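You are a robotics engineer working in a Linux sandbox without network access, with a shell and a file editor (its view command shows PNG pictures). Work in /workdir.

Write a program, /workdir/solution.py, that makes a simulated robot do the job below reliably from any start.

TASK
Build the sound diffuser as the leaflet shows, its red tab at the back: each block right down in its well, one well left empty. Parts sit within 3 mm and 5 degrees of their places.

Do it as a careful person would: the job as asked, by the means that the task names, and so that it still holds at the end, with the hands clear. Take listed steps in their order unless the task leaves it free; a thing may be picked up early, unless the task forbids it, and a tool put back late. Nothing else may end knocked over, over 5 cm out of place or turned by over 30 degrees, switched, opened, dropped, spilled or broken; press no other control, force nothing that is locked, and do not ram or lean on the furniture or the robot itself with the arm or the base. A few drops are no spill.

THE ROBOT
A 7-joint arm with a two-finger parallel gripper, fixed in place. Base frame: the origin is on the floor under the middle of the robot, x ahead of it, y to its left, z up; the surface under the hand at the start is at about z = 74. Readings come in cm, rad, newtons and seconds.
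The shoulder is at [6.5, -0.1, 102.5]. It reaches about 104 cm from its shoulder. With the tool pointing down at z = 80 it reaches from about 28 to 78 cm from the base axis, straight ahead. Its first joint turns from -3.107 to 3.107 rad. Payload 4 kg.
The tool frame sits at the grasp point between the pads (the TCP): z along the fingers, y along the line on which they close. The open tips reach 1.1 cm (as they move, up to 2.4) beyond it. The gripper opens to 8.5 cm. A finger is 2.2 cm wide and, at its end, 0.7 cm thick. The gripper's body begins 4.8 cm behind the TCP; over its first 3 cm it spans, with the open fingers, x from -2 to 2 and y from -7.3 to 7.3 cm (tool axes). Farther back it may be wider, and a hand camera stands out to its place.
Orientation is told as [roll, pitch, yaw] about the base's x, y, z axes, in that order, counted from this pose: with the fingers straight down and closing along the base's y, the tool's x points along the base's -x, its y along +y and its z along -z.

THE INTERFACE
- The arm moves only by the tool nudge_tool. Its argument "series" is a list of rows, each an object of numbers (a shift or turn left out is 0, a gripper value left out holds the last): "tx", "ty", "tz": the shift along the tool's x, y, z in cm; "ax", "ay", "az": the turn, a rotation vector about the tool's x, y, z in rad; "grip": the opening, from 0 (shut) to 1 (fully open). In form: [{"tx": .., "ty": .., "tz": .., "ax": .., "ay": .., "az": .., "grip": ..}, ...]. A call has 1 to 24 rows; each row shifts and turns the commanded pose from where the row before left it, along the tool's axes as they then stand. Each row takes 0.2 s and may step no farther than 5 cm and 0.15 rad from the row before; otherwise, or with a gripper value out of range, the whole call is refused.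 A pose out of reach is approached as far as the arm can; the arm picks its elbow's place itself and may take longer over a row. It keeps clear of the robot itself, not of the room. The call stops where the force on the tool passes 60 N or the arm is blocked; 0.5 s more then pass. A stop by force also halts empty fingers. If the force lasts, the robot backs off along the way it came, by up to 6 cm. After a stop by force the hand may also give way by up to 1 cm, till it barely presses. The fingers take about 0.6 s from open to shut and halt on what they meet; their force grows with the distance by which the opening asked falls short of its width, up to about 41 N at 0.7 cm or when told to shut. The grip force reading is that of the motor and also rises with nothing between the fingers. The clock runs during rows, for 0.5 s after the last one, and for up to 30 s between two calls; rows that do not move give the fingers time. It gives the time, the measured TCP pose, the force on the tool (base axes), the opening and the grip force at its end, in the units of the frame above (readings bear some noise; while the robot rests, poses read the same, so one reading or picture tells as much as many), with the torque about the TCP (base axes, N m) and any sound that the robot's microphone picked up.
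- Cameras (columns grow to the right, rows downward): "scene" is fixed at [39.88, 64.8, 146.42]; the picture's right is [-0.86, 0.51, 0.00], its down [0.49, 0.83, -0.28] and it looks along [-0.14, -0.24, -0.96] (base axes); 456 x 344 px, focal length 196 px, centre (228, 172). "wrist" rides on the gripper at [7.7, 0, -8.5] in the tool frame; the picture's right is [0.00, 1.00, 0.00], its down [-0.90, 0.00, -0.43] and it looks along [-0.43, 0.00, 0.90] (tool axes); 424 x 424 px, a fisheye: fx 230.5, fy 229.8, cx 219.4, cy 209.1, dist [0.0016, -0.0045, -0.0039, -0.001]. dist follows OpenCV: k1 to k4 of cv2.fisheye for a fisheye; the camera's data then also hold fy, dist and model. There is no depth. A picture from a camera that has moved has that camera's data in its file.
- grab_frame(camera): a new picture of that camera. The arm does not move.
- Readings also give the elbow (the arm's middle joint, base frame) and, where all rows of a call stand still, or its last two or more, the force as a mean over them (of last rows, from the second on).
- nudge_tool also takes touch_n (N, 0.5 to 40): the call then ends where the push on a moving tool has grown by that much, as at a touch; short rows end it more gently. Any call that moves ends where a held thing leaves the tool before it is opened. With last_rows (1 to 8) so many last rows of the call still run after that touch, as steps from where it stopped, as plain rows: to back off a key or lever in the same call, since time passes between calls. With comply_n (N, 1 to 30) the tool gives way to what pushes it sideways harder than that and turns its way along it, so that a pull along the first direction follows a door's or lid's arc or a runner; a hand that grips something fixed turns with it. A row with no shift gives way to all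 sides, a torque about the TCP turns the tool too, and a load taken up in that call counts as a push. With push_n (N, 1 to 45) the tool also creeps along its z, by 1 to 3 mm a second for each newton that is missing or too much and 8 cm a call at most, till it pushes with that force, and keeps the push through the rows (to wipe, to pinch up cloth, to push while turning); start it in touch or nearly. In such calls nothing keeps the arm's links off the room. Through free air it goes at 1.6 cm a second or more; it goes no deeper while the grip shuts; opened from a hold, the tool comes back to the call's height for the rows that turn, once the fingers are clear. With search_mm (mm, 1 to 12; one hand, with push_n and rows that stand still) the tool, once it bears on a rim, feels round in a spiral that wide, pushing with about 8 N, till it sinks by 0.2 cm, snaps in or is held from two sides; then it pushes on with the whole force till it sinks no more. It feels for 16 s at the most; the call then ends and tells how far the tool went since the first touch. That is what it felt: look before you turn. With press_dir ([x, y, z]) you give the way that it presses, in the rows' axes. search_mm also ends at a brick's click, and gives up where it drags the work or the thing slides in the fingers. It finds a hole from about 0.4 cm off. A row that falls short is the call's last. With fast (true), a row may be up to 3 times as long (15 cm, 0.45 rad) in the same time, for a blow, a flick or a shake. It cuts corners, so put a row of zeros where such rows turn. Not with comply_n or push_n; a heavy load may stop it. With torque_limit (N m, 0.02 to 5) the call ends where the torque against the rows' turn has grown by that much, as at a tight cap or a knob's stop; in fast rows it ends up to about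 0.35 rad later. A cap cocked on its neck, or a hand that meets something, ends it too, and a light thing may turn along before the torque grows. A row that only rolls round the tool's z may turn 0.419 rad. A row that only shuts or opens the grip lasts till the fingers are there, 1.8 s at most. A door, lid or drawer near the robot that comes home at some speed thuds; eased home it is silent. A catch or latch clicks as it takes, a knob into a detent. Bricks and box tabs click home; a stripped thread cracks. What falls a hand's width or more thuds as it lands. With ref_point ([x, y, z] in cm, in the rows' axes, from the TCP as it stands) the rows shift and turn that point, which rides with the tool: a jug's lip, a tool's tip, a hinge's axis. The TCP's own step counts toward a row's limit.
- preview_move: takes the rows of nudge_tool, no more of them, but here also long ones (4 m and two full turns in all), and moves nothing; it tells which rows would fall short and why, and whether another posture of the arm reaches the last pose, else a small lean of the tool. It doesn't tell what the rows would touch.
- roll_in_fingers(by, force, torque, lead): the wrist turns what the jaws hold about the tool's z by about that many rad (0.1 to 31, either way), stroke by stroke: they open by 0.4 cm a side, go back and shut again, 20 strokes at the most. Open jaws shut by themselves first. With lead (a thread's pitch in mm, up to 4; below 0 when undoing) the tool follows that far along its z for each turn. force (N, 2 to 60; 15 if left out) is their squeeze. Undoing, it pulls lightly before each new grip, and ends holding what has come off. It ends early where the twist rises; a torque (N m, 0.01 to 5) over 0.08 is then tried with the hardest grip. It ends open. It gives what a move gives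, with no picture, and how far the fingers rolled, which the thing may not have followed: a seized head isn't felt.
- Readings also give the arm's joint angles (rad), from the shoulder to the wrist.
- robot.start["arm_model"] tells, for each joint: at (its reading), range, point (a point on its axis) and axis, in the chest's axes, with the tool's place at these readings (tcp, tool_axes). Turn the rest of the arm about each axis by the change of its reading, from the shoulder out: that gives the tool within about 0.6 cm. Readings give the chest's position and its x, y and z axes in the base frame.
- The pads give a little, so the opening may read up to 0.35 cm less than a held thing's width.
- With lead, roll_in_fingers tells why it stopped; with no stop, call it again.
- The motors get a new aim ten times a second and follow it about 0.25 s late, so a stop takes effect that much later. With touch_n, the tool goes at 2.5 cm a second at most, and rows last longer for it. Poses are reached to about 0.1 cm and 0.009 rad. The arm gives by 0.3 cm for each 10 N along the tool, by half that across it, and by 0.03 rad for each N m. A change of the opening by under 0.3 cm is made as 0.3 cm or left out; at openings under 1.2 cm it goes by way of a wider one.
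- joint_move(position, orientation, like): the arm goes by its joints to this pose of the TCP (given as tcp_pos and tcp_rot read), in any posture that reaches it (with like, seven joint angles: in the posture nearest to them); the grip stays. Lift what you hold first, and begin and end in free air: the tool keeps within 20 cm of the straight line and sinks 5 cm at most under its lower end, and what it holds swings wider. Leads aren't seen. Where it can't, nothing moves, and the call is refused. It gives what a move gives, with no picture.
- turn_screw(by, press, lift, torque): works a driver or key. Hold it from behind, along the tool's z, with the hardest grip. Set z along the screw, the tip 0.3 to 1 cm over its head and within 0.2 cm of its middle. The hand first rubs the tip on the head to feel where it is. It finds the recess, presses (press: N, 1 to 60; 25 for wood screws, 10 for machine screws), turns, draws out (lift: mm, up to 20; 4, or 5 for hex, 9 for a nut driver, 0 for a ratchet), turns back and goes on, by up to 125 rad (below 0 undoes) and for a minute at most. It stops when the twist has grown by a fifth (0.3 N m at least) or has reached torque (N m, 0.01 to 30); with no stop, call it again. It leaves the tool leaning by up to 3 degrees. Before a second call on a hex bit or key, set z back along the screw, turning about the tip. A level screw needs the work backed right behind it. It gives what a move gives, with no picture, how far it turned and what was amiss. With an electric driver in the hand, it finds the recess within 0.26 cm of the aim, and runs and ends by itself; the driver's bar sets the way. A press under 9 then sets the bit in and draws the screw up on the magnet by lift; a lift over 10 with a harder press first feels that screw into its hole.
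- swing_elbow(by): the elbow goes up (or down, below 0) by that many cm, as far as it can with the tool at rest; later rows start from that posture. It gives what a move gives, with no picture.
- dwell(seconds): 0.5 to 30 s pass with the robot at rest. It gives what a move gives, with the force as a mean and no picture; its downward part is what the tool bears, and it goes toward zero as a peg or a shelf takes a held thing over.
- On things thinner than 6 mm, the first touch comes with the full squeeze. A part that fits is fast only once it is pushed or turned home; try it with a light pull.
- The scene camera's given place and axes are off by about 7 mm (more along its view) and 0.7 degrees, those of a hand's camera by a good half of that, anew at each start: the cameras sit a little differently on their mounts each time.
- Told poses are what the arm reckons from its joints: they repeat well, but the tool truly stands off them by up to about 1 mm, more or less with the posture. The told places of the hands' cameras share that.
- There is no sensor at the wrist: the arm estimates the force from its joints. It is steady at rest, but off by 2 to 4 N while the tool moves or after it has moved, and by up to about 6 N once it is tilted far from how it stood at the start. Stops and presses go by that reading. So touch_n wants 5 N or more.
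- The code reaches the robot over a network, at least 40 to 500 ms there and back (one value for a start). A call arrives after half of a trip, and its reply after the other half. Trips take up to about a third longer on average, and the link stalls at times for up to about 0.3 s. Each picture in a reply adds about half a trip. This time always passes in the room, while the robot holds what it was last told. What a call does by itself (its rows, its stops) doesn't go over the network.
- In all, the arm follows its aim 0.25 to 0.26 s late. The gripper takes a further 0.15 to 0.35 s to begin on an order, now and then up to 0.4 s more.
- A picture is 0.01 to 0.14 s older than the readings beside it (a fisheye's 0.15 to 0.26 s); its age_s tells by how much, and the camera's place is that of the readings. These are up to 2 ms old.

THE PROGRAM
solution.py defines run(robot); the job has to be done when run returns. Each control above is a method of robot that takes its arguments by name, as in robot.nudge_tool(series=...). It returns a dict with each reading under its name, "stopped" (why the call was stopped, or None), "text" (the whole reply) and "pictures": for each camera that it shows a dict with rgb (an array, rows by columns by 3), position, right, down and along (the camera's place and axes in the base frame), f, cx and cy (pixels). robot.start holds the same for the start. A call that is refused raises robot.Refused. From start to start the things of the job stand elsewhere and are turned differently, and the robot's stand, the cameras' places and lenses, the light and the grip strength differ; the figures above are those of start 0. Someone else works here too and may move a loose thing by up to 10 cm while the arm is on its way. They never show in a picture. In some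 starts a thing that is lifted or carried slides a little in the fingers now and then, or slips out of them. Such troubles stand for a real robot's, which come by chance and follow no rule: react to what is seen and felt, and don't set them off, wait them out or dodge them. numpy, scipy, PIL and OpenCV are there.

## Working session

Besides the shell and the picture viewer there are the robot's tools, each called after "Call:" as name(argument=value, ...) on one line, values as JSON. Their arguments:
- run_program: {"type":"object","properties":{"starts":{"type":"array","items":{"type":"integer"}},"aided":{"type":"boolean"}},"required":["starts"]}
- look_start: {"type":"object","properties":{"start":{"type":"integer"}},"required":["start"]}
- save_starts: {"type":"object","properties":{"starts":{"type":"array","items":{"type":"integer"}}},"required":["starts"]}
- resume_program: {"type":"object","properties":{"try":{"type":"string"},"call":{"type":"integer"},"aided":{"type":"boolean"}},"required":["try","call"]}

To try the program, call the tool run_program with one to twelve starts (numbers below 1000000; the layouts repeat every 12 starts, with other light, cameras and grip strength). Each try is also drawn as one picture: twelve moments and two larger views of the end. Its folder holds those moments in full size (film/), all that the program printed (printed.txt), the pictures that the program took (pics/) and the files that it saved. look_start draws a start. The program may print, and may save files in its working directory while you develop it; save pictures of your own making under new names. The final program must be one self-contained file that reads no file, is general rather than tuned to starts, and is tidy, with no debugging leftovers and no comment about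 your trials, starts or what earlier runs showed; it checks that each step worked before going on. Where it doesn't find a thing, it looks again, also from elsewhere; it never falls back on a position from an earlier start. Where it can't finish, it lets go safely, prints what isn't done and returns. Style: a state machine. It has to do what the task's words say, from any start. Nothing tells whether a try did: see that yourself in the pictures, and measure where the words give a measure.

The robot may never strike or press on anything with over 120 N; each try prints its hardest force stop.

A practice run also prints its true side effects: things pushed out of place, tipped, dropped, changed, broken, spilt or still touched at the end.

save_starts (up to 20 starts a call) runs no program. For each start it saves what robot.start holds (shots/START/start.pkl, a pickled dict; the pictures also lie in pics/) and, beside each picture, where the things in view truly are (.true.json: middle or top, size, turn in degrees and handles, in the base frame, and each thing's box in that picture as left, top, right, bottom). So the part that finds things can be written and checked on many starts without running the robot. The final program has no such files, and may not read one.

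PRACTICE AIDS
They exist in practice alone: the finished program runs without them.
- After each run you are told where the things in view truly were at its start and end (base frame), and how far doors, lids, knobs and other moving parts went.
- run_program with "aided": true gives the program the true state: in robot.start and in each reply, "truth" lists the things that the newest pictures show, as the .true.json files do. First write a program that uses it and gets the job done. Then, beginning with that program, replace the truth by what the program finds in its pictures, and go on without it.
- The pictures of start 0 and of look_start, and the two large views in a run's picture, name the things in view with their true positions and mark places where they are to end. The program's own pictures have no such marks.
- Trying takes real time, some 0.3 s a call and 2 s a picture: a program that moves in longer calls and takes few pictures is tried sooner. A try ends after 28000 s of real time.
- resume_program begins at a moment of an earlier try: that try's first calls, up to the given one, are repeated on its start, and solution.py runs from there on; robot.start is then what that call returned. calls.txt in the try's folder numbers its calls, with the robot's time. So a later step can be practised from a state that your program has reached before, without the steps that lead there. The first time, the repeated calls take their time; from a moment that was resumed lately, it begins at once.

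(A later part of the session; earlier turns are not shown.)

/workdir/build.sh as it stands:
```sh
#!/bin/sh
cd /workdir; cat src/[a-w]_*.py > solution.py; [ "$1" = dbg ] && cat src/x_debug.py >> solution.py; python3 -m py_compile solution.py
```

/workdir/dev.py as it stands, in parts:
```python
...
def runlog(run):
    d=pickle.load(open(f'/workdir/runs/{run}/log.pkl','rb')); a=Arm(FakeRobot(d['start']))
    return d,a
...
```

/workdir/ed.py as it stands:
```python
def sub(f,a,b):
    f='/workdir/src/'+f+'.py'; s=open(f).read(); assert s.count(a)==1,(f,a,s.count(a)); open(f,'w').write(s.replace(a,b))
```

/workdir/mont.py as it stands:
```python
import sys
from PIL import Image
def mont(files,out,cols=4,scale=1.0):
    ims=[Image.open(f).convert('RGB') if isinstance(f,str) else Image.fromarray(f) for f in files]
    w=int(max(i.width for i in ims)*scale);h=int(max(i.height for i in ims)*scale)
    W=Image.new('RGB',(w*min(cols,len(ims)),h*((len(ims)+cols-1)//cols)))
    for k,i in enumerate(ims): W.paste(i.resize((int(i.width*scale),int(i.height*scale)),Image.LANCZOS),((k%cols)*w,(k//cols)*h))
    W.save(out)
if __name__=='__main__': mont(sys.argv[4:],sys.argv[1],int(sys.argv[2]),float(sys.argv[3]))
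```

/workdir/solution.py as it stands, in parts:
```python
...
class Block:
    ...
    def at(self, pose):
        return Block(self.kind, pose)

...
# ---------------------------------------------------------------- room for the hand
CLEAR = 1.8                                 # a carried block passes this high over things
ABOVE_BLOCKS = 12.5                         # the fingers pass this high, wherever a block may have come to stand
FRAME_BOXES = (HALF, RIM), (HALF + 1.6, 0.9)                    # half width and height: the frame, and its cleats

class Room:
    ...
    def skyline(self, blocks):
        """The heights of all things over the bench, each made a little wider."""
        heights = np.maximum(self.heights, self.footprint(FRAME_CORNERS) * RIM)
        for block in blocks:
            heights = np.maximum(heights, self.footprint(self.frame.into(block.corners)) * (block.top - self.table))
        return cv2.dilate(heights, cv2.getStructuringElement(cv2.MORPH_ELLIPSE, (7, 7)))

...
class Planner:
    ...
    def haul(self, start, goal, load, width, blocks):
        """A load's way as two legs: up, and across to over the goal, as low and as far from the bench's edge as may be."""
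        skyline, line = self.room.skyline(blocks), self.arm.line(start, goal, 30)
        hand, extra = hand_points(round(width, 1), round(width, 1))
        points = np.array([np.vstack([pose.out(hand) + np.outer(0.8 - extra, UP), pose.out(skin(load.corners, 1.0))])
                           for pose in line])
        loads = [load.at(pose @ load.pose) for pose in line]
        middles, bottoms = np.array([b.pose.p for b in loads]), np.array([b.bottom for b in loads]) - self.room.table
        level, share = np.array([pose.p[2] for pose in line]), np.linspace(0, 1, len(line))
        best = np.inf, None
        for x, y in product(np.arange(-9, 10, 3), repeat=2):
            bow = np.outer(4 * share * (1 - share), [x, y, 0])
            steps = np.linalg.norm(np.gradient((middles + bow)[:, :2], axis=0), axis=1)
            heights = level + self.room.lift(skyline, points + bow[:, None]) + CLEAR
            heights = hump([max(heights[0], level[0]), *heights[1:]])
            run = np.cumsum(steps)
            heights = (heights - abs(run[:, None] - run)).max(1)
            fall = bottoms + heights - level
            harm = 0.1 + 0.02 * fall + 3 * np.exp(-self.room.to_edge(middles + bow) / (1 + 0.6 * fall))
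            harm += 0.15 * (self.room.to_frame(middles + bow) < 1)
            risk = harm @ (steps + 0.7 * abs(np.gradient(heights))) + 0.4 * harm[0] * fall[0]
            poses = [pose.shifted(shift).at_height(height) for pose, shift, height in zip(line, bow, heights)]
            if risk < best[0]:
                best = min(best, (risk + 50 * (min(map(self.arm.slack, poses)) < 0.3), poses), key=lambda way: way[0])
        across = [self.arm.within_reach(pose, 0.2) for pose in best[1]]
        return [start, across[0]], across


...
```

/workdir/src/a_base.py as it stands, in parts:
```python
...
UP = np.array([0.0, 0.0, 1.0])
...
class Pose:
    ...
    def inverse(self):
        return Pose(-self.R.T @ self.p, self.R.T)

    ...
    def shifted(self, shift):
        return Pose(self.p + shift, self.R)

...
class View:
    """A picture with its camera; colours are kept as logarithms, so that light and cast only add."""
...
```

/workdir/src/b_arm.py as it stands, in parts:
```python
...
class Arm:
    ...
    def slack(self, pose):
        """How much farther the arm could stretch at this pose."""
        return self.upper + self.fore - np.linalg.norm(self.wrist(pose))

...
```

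View /workdir/v/end_check.png

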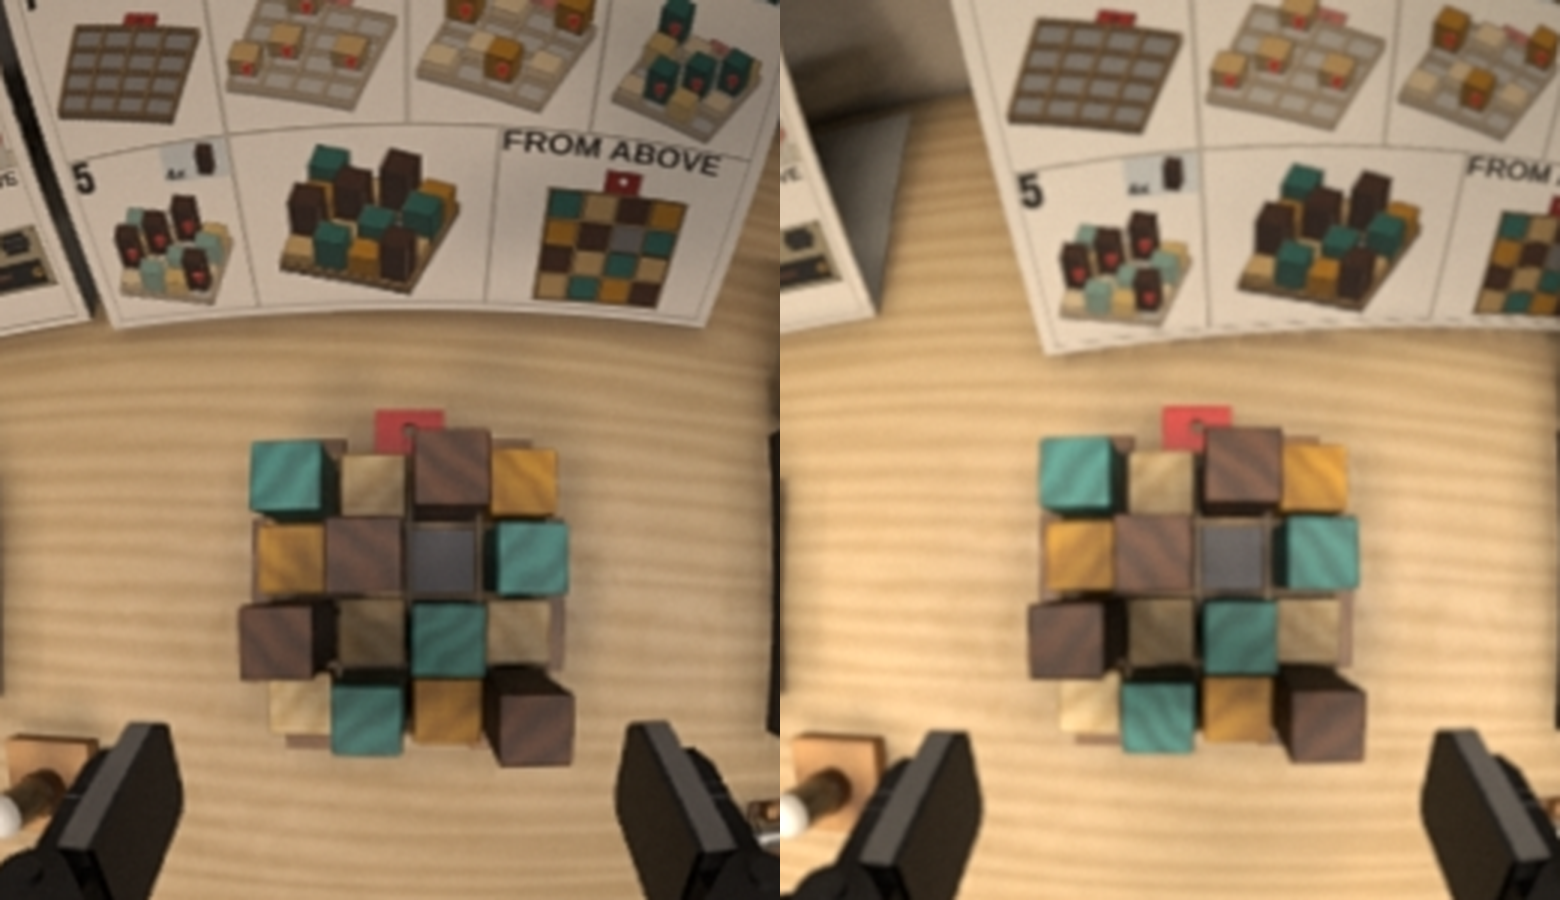

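```bash
cd /workdir; python3 - <<'E'
import re,glob,json
from PIL import Image,ImageDraw
out=[]
for s in range(100,112):
    L=[l.split() for l in open(f'runs/021_start{s}/calls.txt')]
    seq=''.join({'grab_frame':'g','nudge_tool':'n','preview_move':'p','swing_elbow':'s','joint_move':'j'}[l[3]] for l in L)
    gs=[i for i,c in enumerate(seq) if c=='g']; pics=sorted(glob.glob(f'runs/021_start{s}/pics/*_wrist.png'))[1:]
    S=[m for m in re.finditer(r'ns((?:n{1,2}g){10,})',seq)]
    info=[(L[m.start()][1],m[1].count('g')) for m in S]
    print(s,info[1:-1],len(gs),len(pics))
    if s in(100,109,110,111):
        for m in S[1:-1]:
            k=[i for i,g in enumerate(gs) if g>m.start()][2]
            step=len(pics)//len(gs) if len(pics)>=2*len(gs) else 1
            im=Image.open(pics[min(k*step,len(pics)-1)]).convert('RGB').crop((32,30,392,330)); ImageDraw.Draw(im).text((4,4),f'{s} t={L[m.start()][1]}',fill=(255,255,0)); out.append(im.resize((480,400),Image.LANCZOS))
o=Image.new('RGB',(480*4,400*((len(out)+3)//4))); [o.paste(i,(480*(k%4),400*(k//4))) for k,i in enumerate(out)]; o.save('v/events.png'); print(len(out))
E
```

```text
100 [('180.3', 10), ('738.5', 10)] 135 135
101 [] 100 100
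102 [] 101 100
103 [] 97 97
104 [] 97 97
105 [] 100 100
106 [] 99 99
107 [('279.4', 10)] 111 111
108 [] 99 99
109 [('300.0', 10), ('347.6', 15), ('596.8', 15)] 153 153
110 [('554.6', 10)] 115 115
111 [('140.1', 10), ('191.9', 10), ('518.1', 15)] 144 144
9
```

View /workdir/v/events.png

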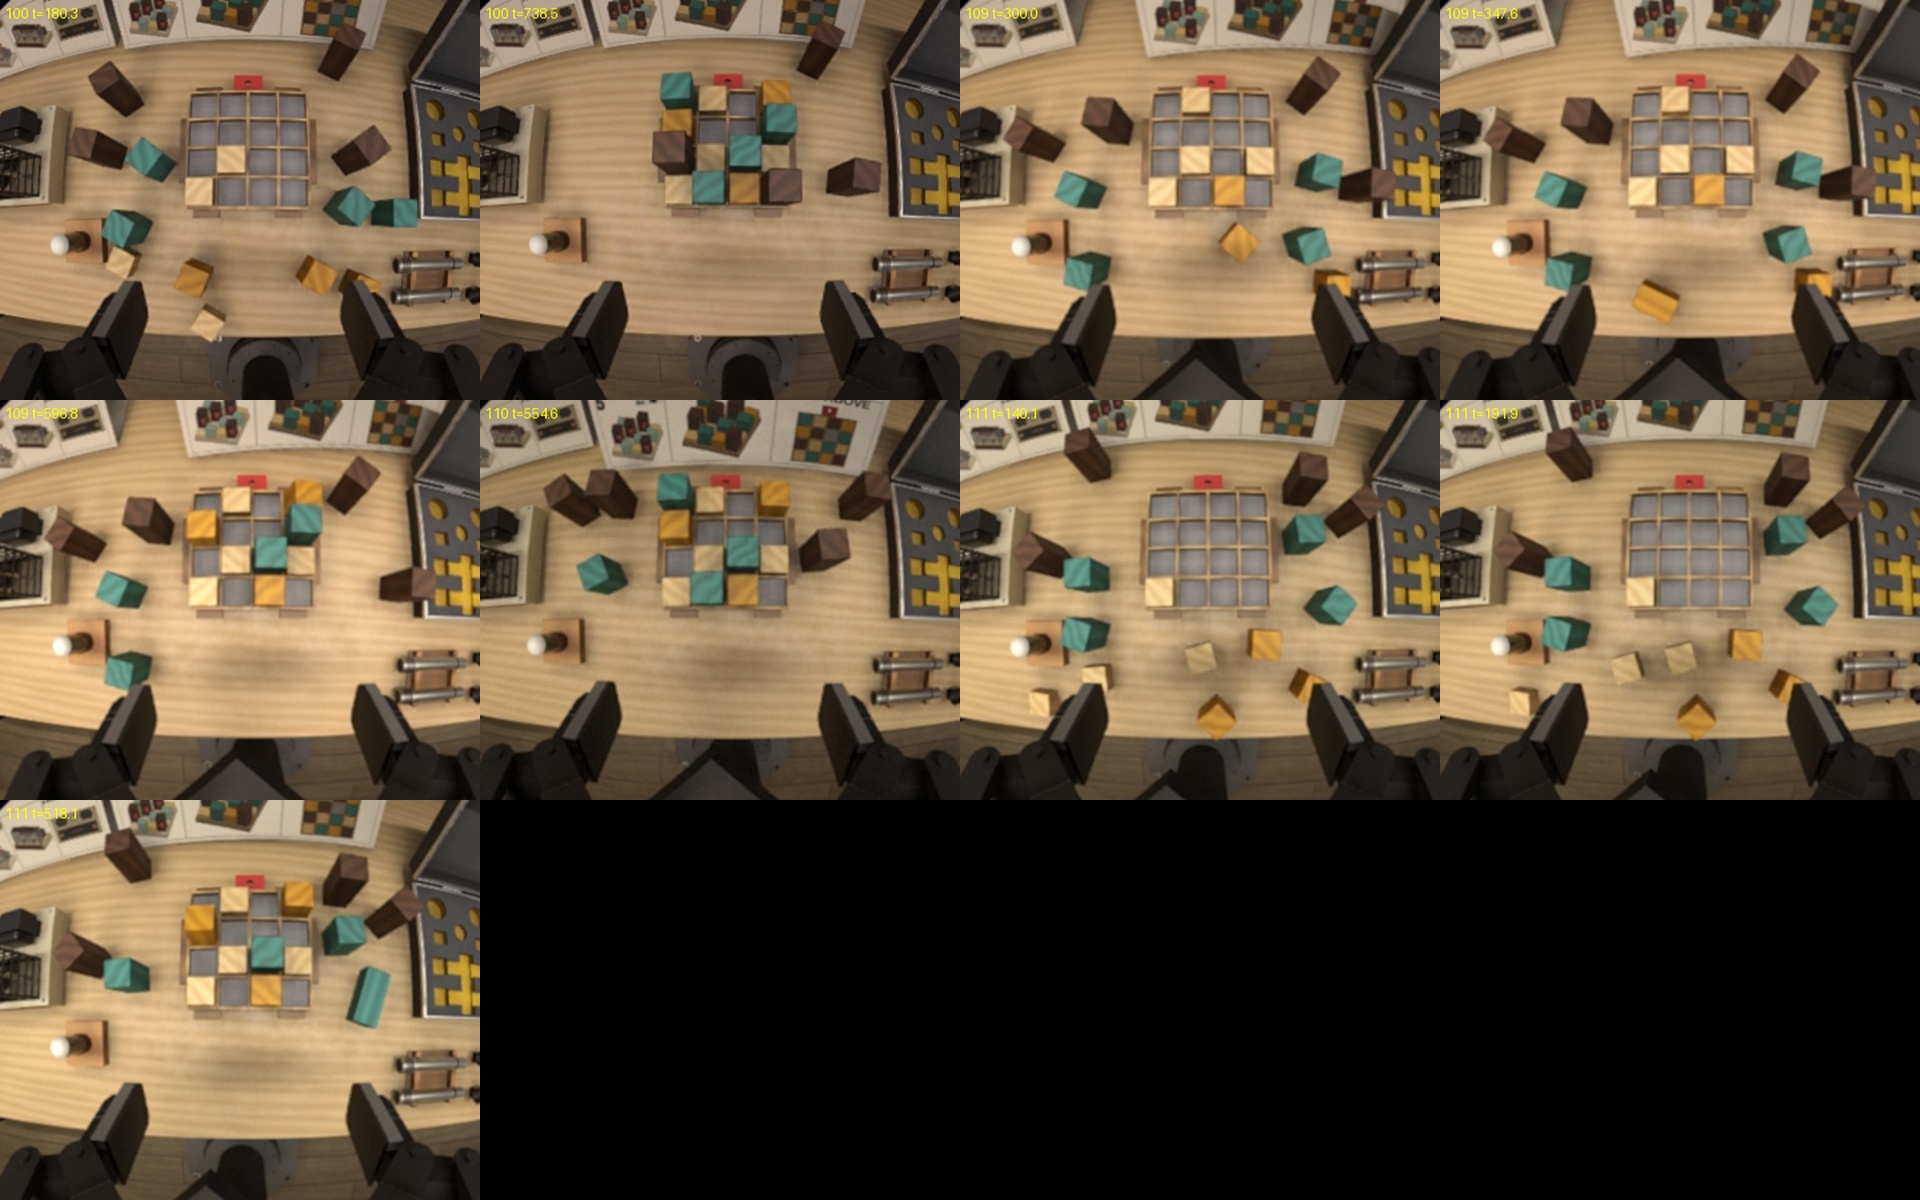

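```bash
cd /workdir; python3 - <<'E'
import glob
from PIL import Image,ImageDraw
s=111
L=[l.split() for l in open(f'runs/021_start{s}/calls.txt')]
gs=[float(l[1]) for l in L if l[3]=='grab_frame']; pics=sorted(glob.glob(f'runs/021_start{s}/pics/*_wrist.png'))[1:]
K=[k for k,t in enumerate(gs) if 440<t<519][-8:]+[k for k,t in enumerate(gs) if t>540][8:20:3]
out=[]
for k in K:
    im=Image.open(pics[k]).convert('RGB').resize((470,470),Image.LANCZOS); ImageDraw.Draw(im).text((4,4),f't={gs[k]}',fill=(255,255,0)); out.append(im)
o=Image.new('RGB',(470*4,470*((len(out)+3)//4))); [o.paste(i,(470*(k%4),470*(k//4))) for k,i in enumerate(out)]; o.save('v/events2.png')
E
grep -n "#" solution.py | grep -iv "^[0-9]*:# ---" | grep -i "start\|trial\|run \|debug\|test" ; grep -n "open(\|pickle\|environ\|print(" solution.py
```

```text
1032:        self.inland = ndimage.distance_transform_edt(self.footprint(outline), self.CELL)
1038:    def footprint(self, local):
1073:        heights = np.maximum(self.heights, self.footprint(FRAME_CORNERS) * RIM)
1075:            heights = np.maximum(heights, self.footprint(self.frame.into(block.corners)) * (block.top - self.table))
1202:            goals = [(extra, goal) for extra, goal in goals if is_open(goal, others)]
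1203:            if goals and is_open(block, others):
1291:def is_open(block, others):
1712:        print(f"Setting a block aside ({self.held.kind}), to take it afresh.")
1725:        print(f"Lost hold of a block ({self.held.kind}); looking for it.")
1745:            print("Not done: no block is placed.")
1748:            print(f"Not done: the {goal.kind} block of row {row + 1} from the tab, well {col + 1} from the left.")
1761:        print("Stopped:", trouble)
```

View /workdir/v/events2.png

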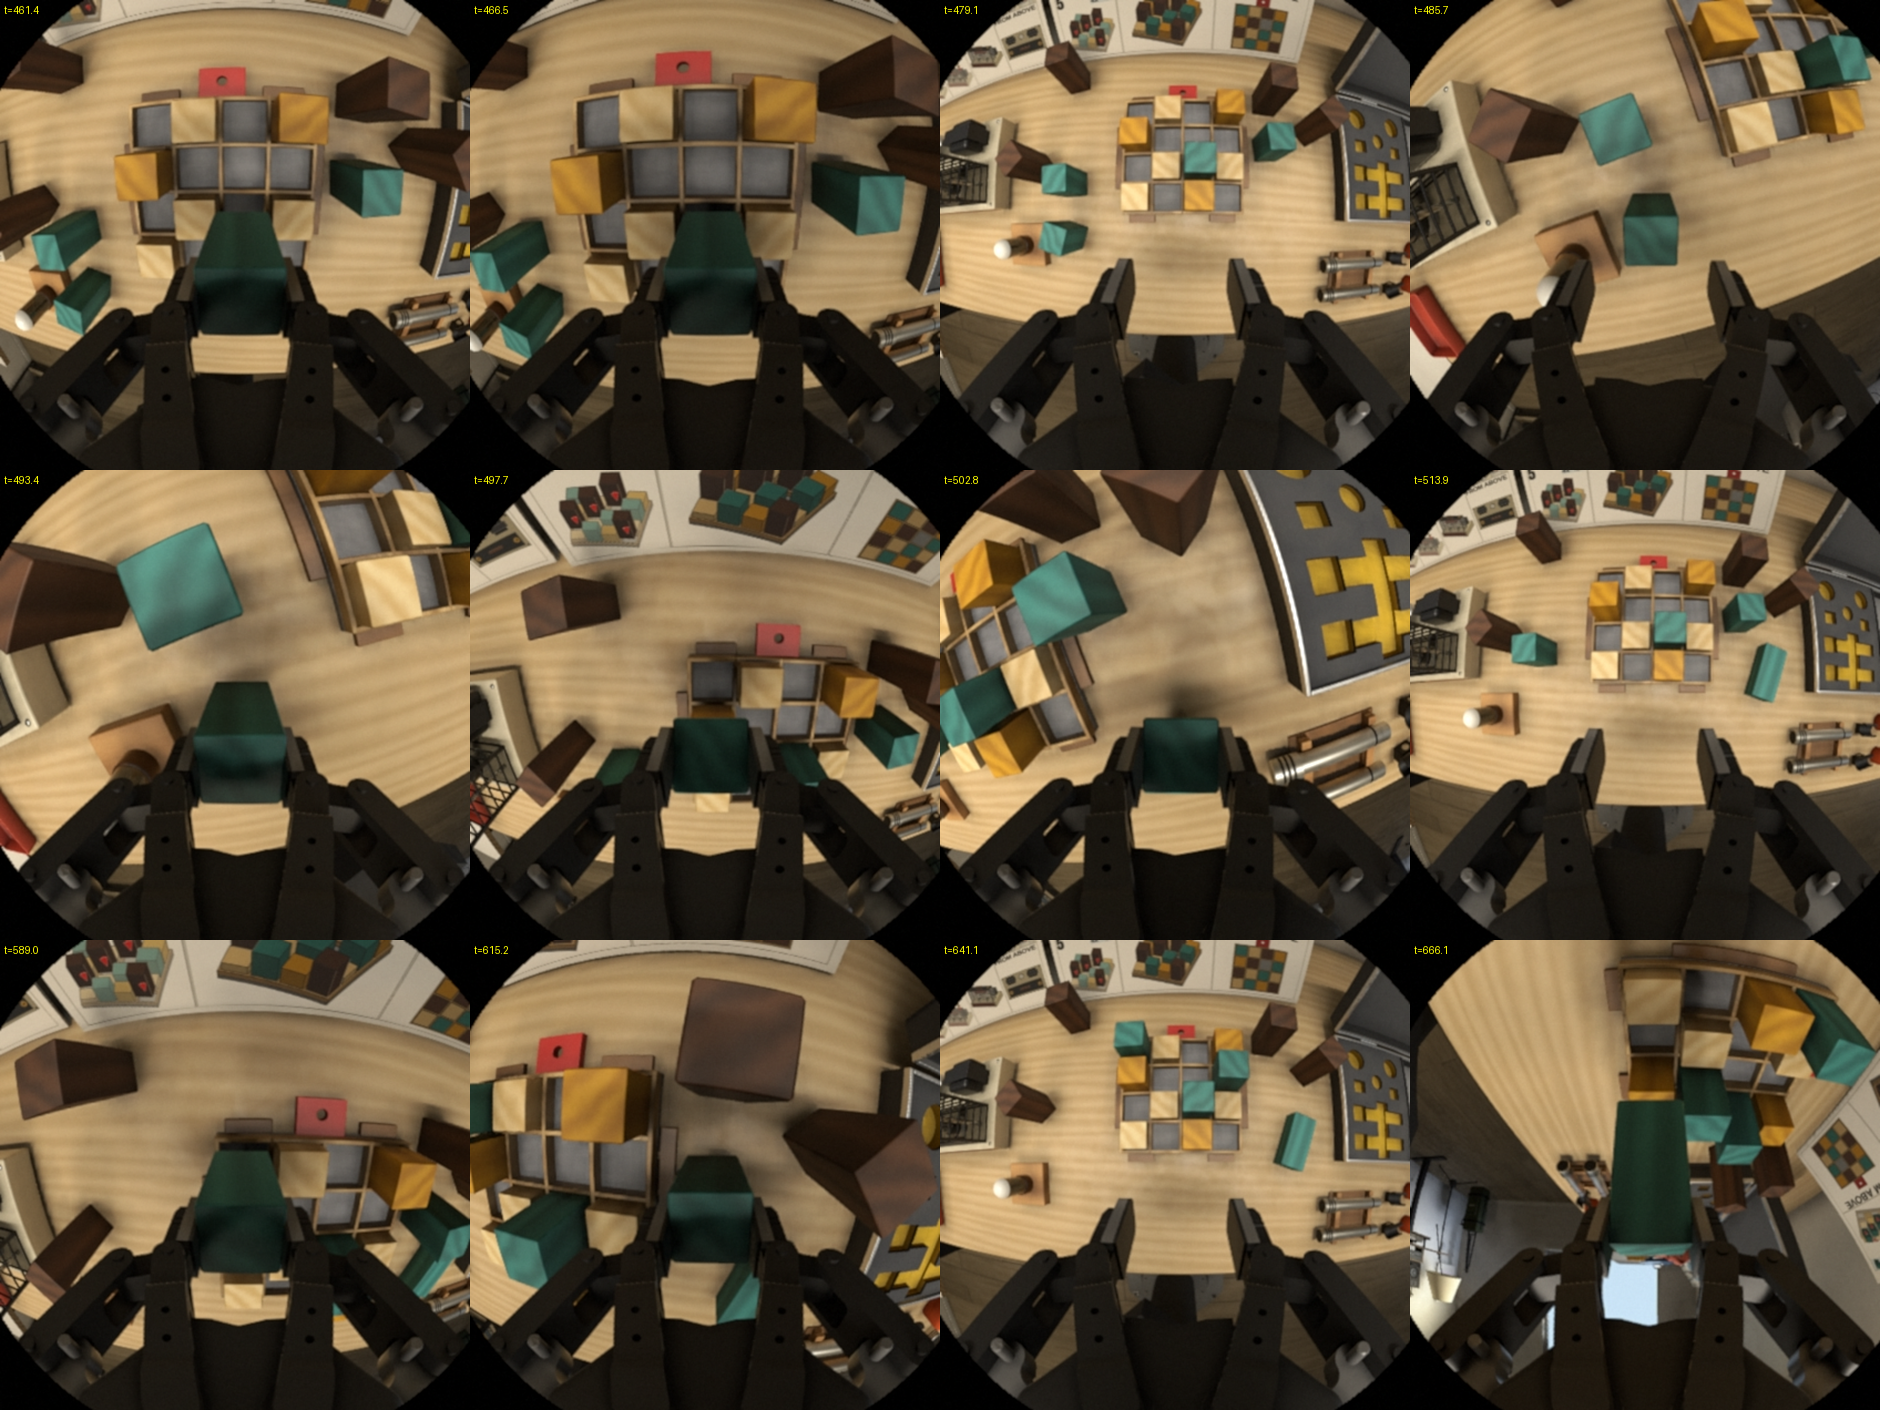

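```bash
cd /workdir; python3 - <<'E'
import glob
from PIL import Image,ImageDraw
out=[]
for s,T in ((100,738),(110,554)):
    L=[l.split() for l in open(f'runs/021_start{s}/calls.txt')]
    gs=[float(l[1]) for l in L if l[3]=='grab_frame']; pics=sorted(glob.glob(f'runs/021_start{s}/pics/*_wrist.png'))[1:]
    K=[k for k,t in enumerate(gs) if t<T][-8:]
    print(s,' '.join(f"{l[1]}{l[3][0]}" for l in L if T-75<float(l[1])<T))
    for k in K:
        im=Image.open(pics[k]).convert('RGB').crop((52,40,372,360)).resize((400,400),Image.LANCZOS); ImageDraw.Draw(im).text((4,4),f'{s} t={gs[k]}',fill=(255,255,0)); out.append(im)
o=Image.new('RGB',(400*4,400*((len(out)+3)//4))); [o.paste(i,(400*(k%4),400*(k//4))) for k,i in enumerate(out)]; o.save('v/events3.png')
E
python3 t30.py 014 015 016 017 2>&1 | tail -22; cat runs/01[4567]_start*/dbg.txt | grep "held#" | python3 -c "
import sys,re,numpy as np
S=[np.linalg.norm(np.array(m[1].split(),float)) for l in sys.stdin for m in [re.search(r'moved \[(.*?)\]',l)] if m]
print(len(S),np.histogram(S,[0,.3,.6,.9,1.2,1.5,1.8,2.1,2.7])[0])"
```

```text
100 663.4n 663.5g 680.9n 682.7n 682.8g 684.6n 684.7g 686.1n 690.7n 690.9g 692.2n 694.8n 698.0n 698.1g 699.9n 700.0g 701.4n 706.2n 706.4g 707.7n 710.1n 713.3n 713.5g 715.2n 719.0n 719.1g 720.5n 722.7n 722.9g 724.2n 727.5n 729.1n 731.0n 734.0n 734.2g 735.2s 736.6n
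110 479.7n 480.0g 481.6n 487.1n 487.5g 489.1n 494.1n 495.7n 497.7n 502.7n 503.0g 504.3s 505.1p 506.9n 510.4n 510.7g 513.1n 516.2n 518.0n 518.3g 522.7n 523.0g 524.6n 530.0n 530.3g 535.8n 536.1g 537.7n 542.1n 543.9n 545.9n 549.4n 549.7g 550.9s 552.6n
015_start7 938 brown lean 20 slide -1.73 [0.61 0.38 0.2 ] 12
015_start7 947 brown lean 20 slide -1.66 [0.52 0.34 0.32] 12
015_start7 957 brown lean 20 slide -1.60 [0.69 0.17 0.37] 12
015_start7 960 brown lean 20 slide -1.59 [0.69 0.18 0.37] 12
016_start5 380 orange lean 10 slide -1.43 [0.25 0.38 0.24] 24
017_start13 368 teal lean 0 slide -2.02 [ 1.33 -1.06  0.06] 31
017_start13 370 teal lean 0 slide -2.00 [ 1.36 -0.76  0.09] 33
017_start13 555 teal lean -30 slide 0.24 [-0.74  1.8   0.31] 37
017_start13 558 teal lean -30 slide 0.26 [-0.75  0.42  0.45] 31
017_start13 567 teal lean -30 slide 0.40 [-0.61  1.72  0.38] 35
017_start13 570 teal lean -30 slide 0.47 [-0.57  0.47  0.46] 29
017_start19 266 teal lean 0 slide -1.80 [-0.85 -1.12  0.25] 30
017_start19 275 teal lean 0 slide -1.46 [-1.29 -1.46  0.33] 29
017_start19 284 teal lean 0 slide -1.37 [-1.48 -0.49  0.08] 31
017_start19 286 teal lean -0 slide -1.31 [-1.35 -0.43  0.07] 31
017_start19 479 brown lean 20 slide -1.60 [0.14 0.52 0.5 ] 10
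017_start19 482 brown lean 20 slide -1.61 [-0.22 -0.64  0.25] 10
017_start19 491 brown lean 20 slide -1.53 [-0.   -0.37  0.24] 10
017_start19 494 brown lean 20 slide -1.53 [-0.04 -0.37  0.24] 10
017_start23 435 brown lean 26 slide -0.56 [-0.23 -0.34  0.5 ] 11
657 [[0.05 0.13 0.25]
 [0.06 0.16 0.35]]
1262 [1202   21   14    9    4    3    5    4]
```

View /workdir/v/events3.png

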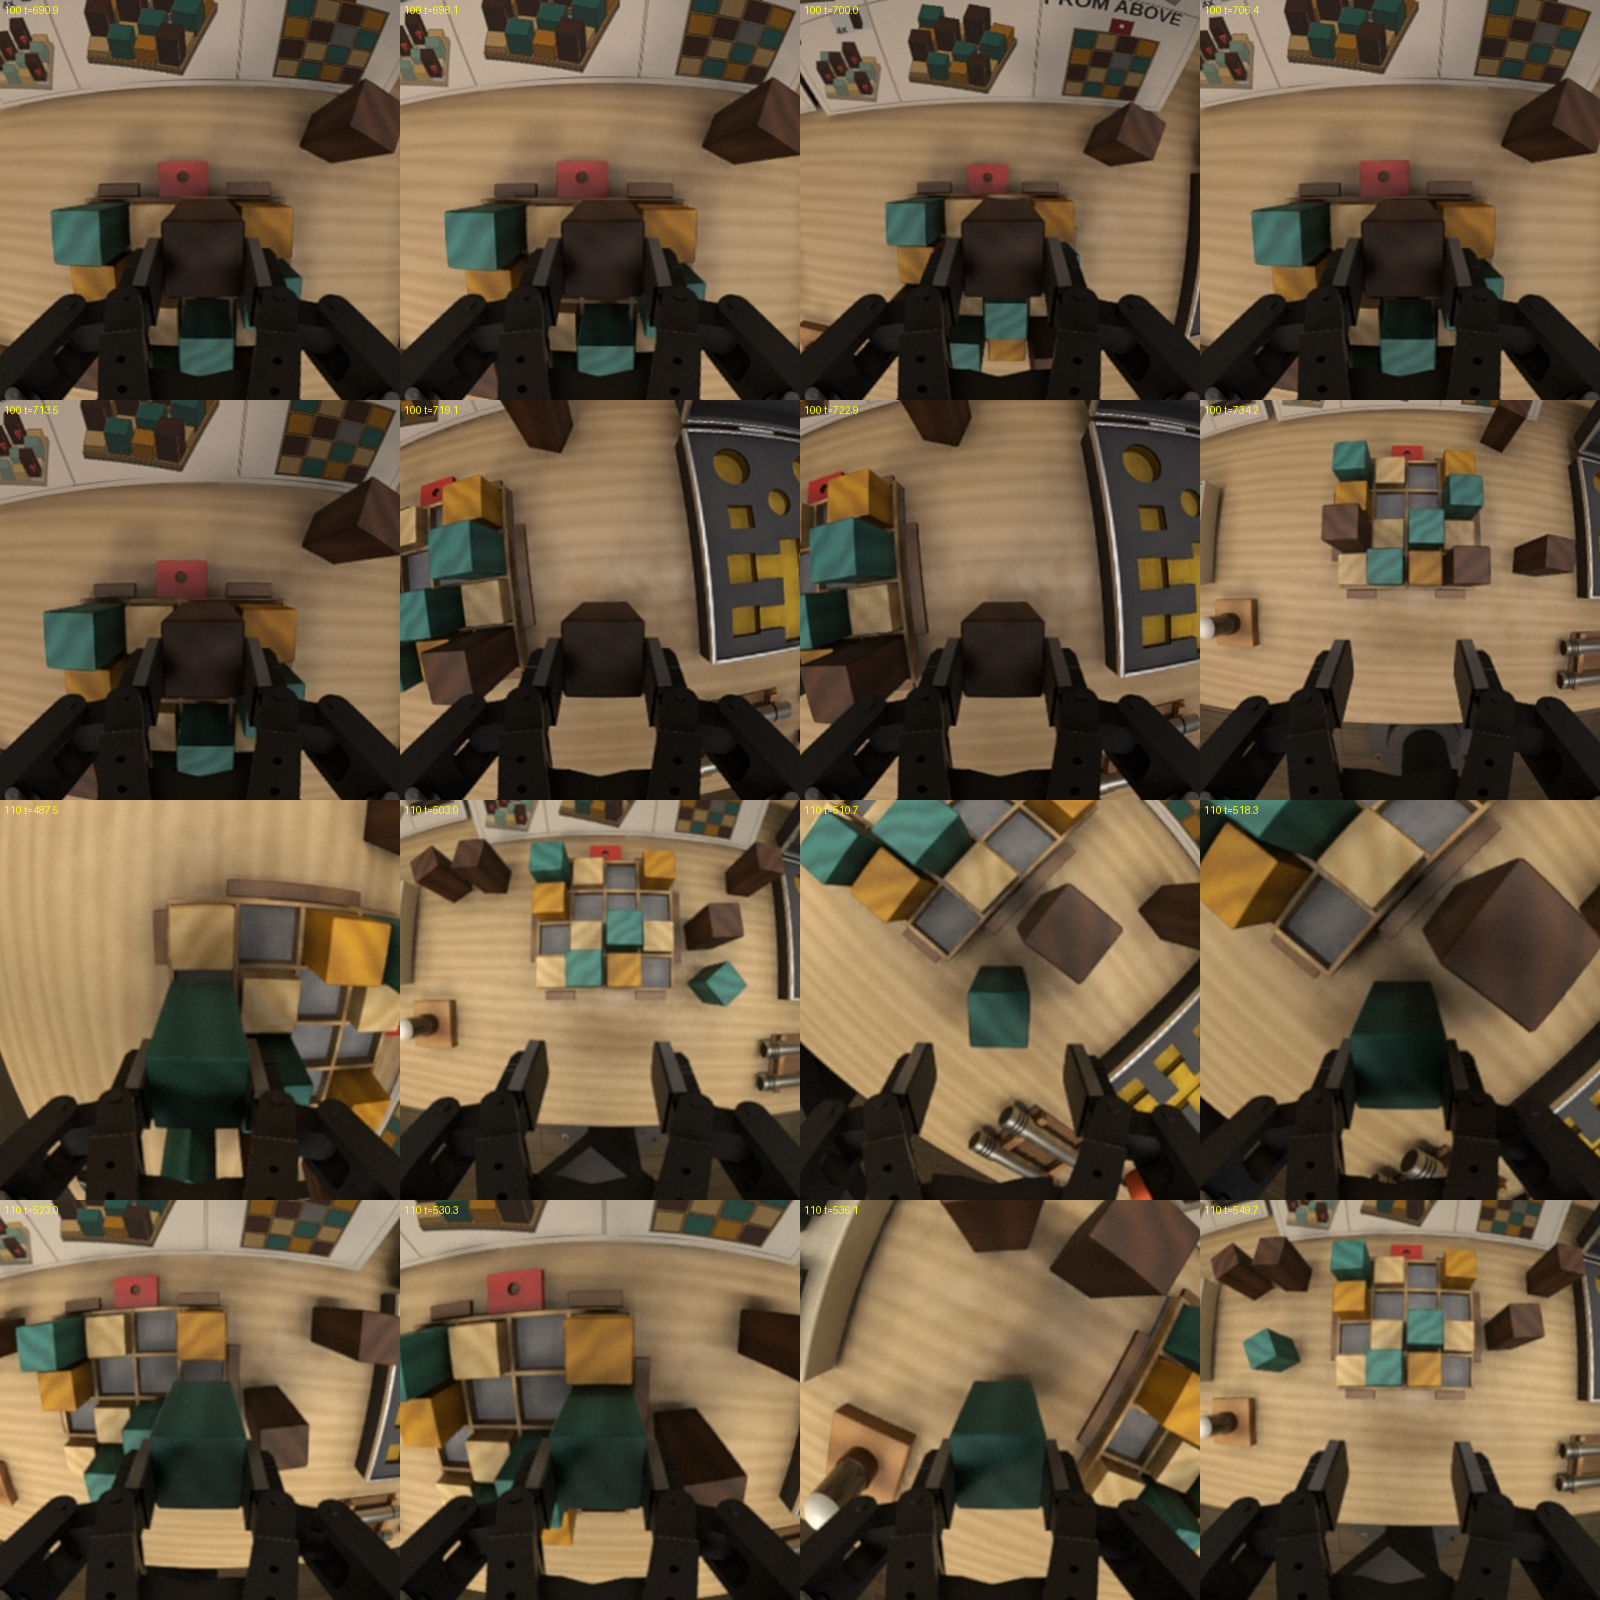

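```bash
cd /workdir; cat > t36.py <<'E'
from dev import *
S=[]
for i in range(12,24):
    d,a=runlog(f'017_start{i}'); P=d['pics']
    for p,q in zip(P,P[1:]):
        if p['state']=='grasp' and q['state']=='align':
            t=View(q['pic']).told@a.mount.inverse()
            S.append((round(a.slack(t.shifted(UP*1.0)),2),round(a.slack(t),2),i,q['goal'][0],q['goal'][3],round(t.p[2],1)))
for s in sorted(S,key=lambda s:s[0])[:10]: print(*s)
print(len(S))
E
python3 t36.py
```

```text
2.73 2.99 23 teal (0, 0) 90.3
2.83 3.09 23 teal (0, 0) 90.2
2.84 2.95 13 cream None 81.4
2.98 3.31 18 teal (1, 3) 93.9
3.3 3.56 16 teal (0, 0) 90.0
3.69 3.99 23 teal (1, 3) 92.6
4.14 4.41 12 teal (0, 0) 90.1
4.2 4.47 21 teal (0, 0) 90.8
4.61 4.8 23 cream (2, 1) 84.3
4.75 4.91 23 orange (0, 3) 83.3
192
```

```bash
cd /workdir; python3 - <<'E'
from ed import sub
sub('g_plan','''CLEAR = 1.8                                 # a carried block passes this high over things
''','''CLEAR = 1.8                                 # a carried block passes this high over things
SAG = 1.0                                   # and this much higher over other blocks, as it may slide down in the fingers
''')
sub('g_plan','''        skyline, line = self.room.skyline(blocks), self.arm.line(start, goal, 30)
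''','''        skyline = self.room.skyline([block.at(block.pose.shifted(UP * SAG)) for block in blocks])
        line = self.arm.line(start, goal, 30)
''')
E
./build.sh; diff solution.py old/final_a.py; cp solution.py old/final_b.py
```

```text
1016d1015
< SAG = 1.0                                   # and this much higher over other blocks, as it may slide down in the fingers
1266,1267c1265
<         skyline = self.room.skyline([block.at(block.pose.shifted(UP * SAG)) for block in blocks])
<         line = self.arm.line(start, goal, 30)
---
>         skyline, line = self.room.skyline(blocks), self.arm.line(start, goal, 30)
```

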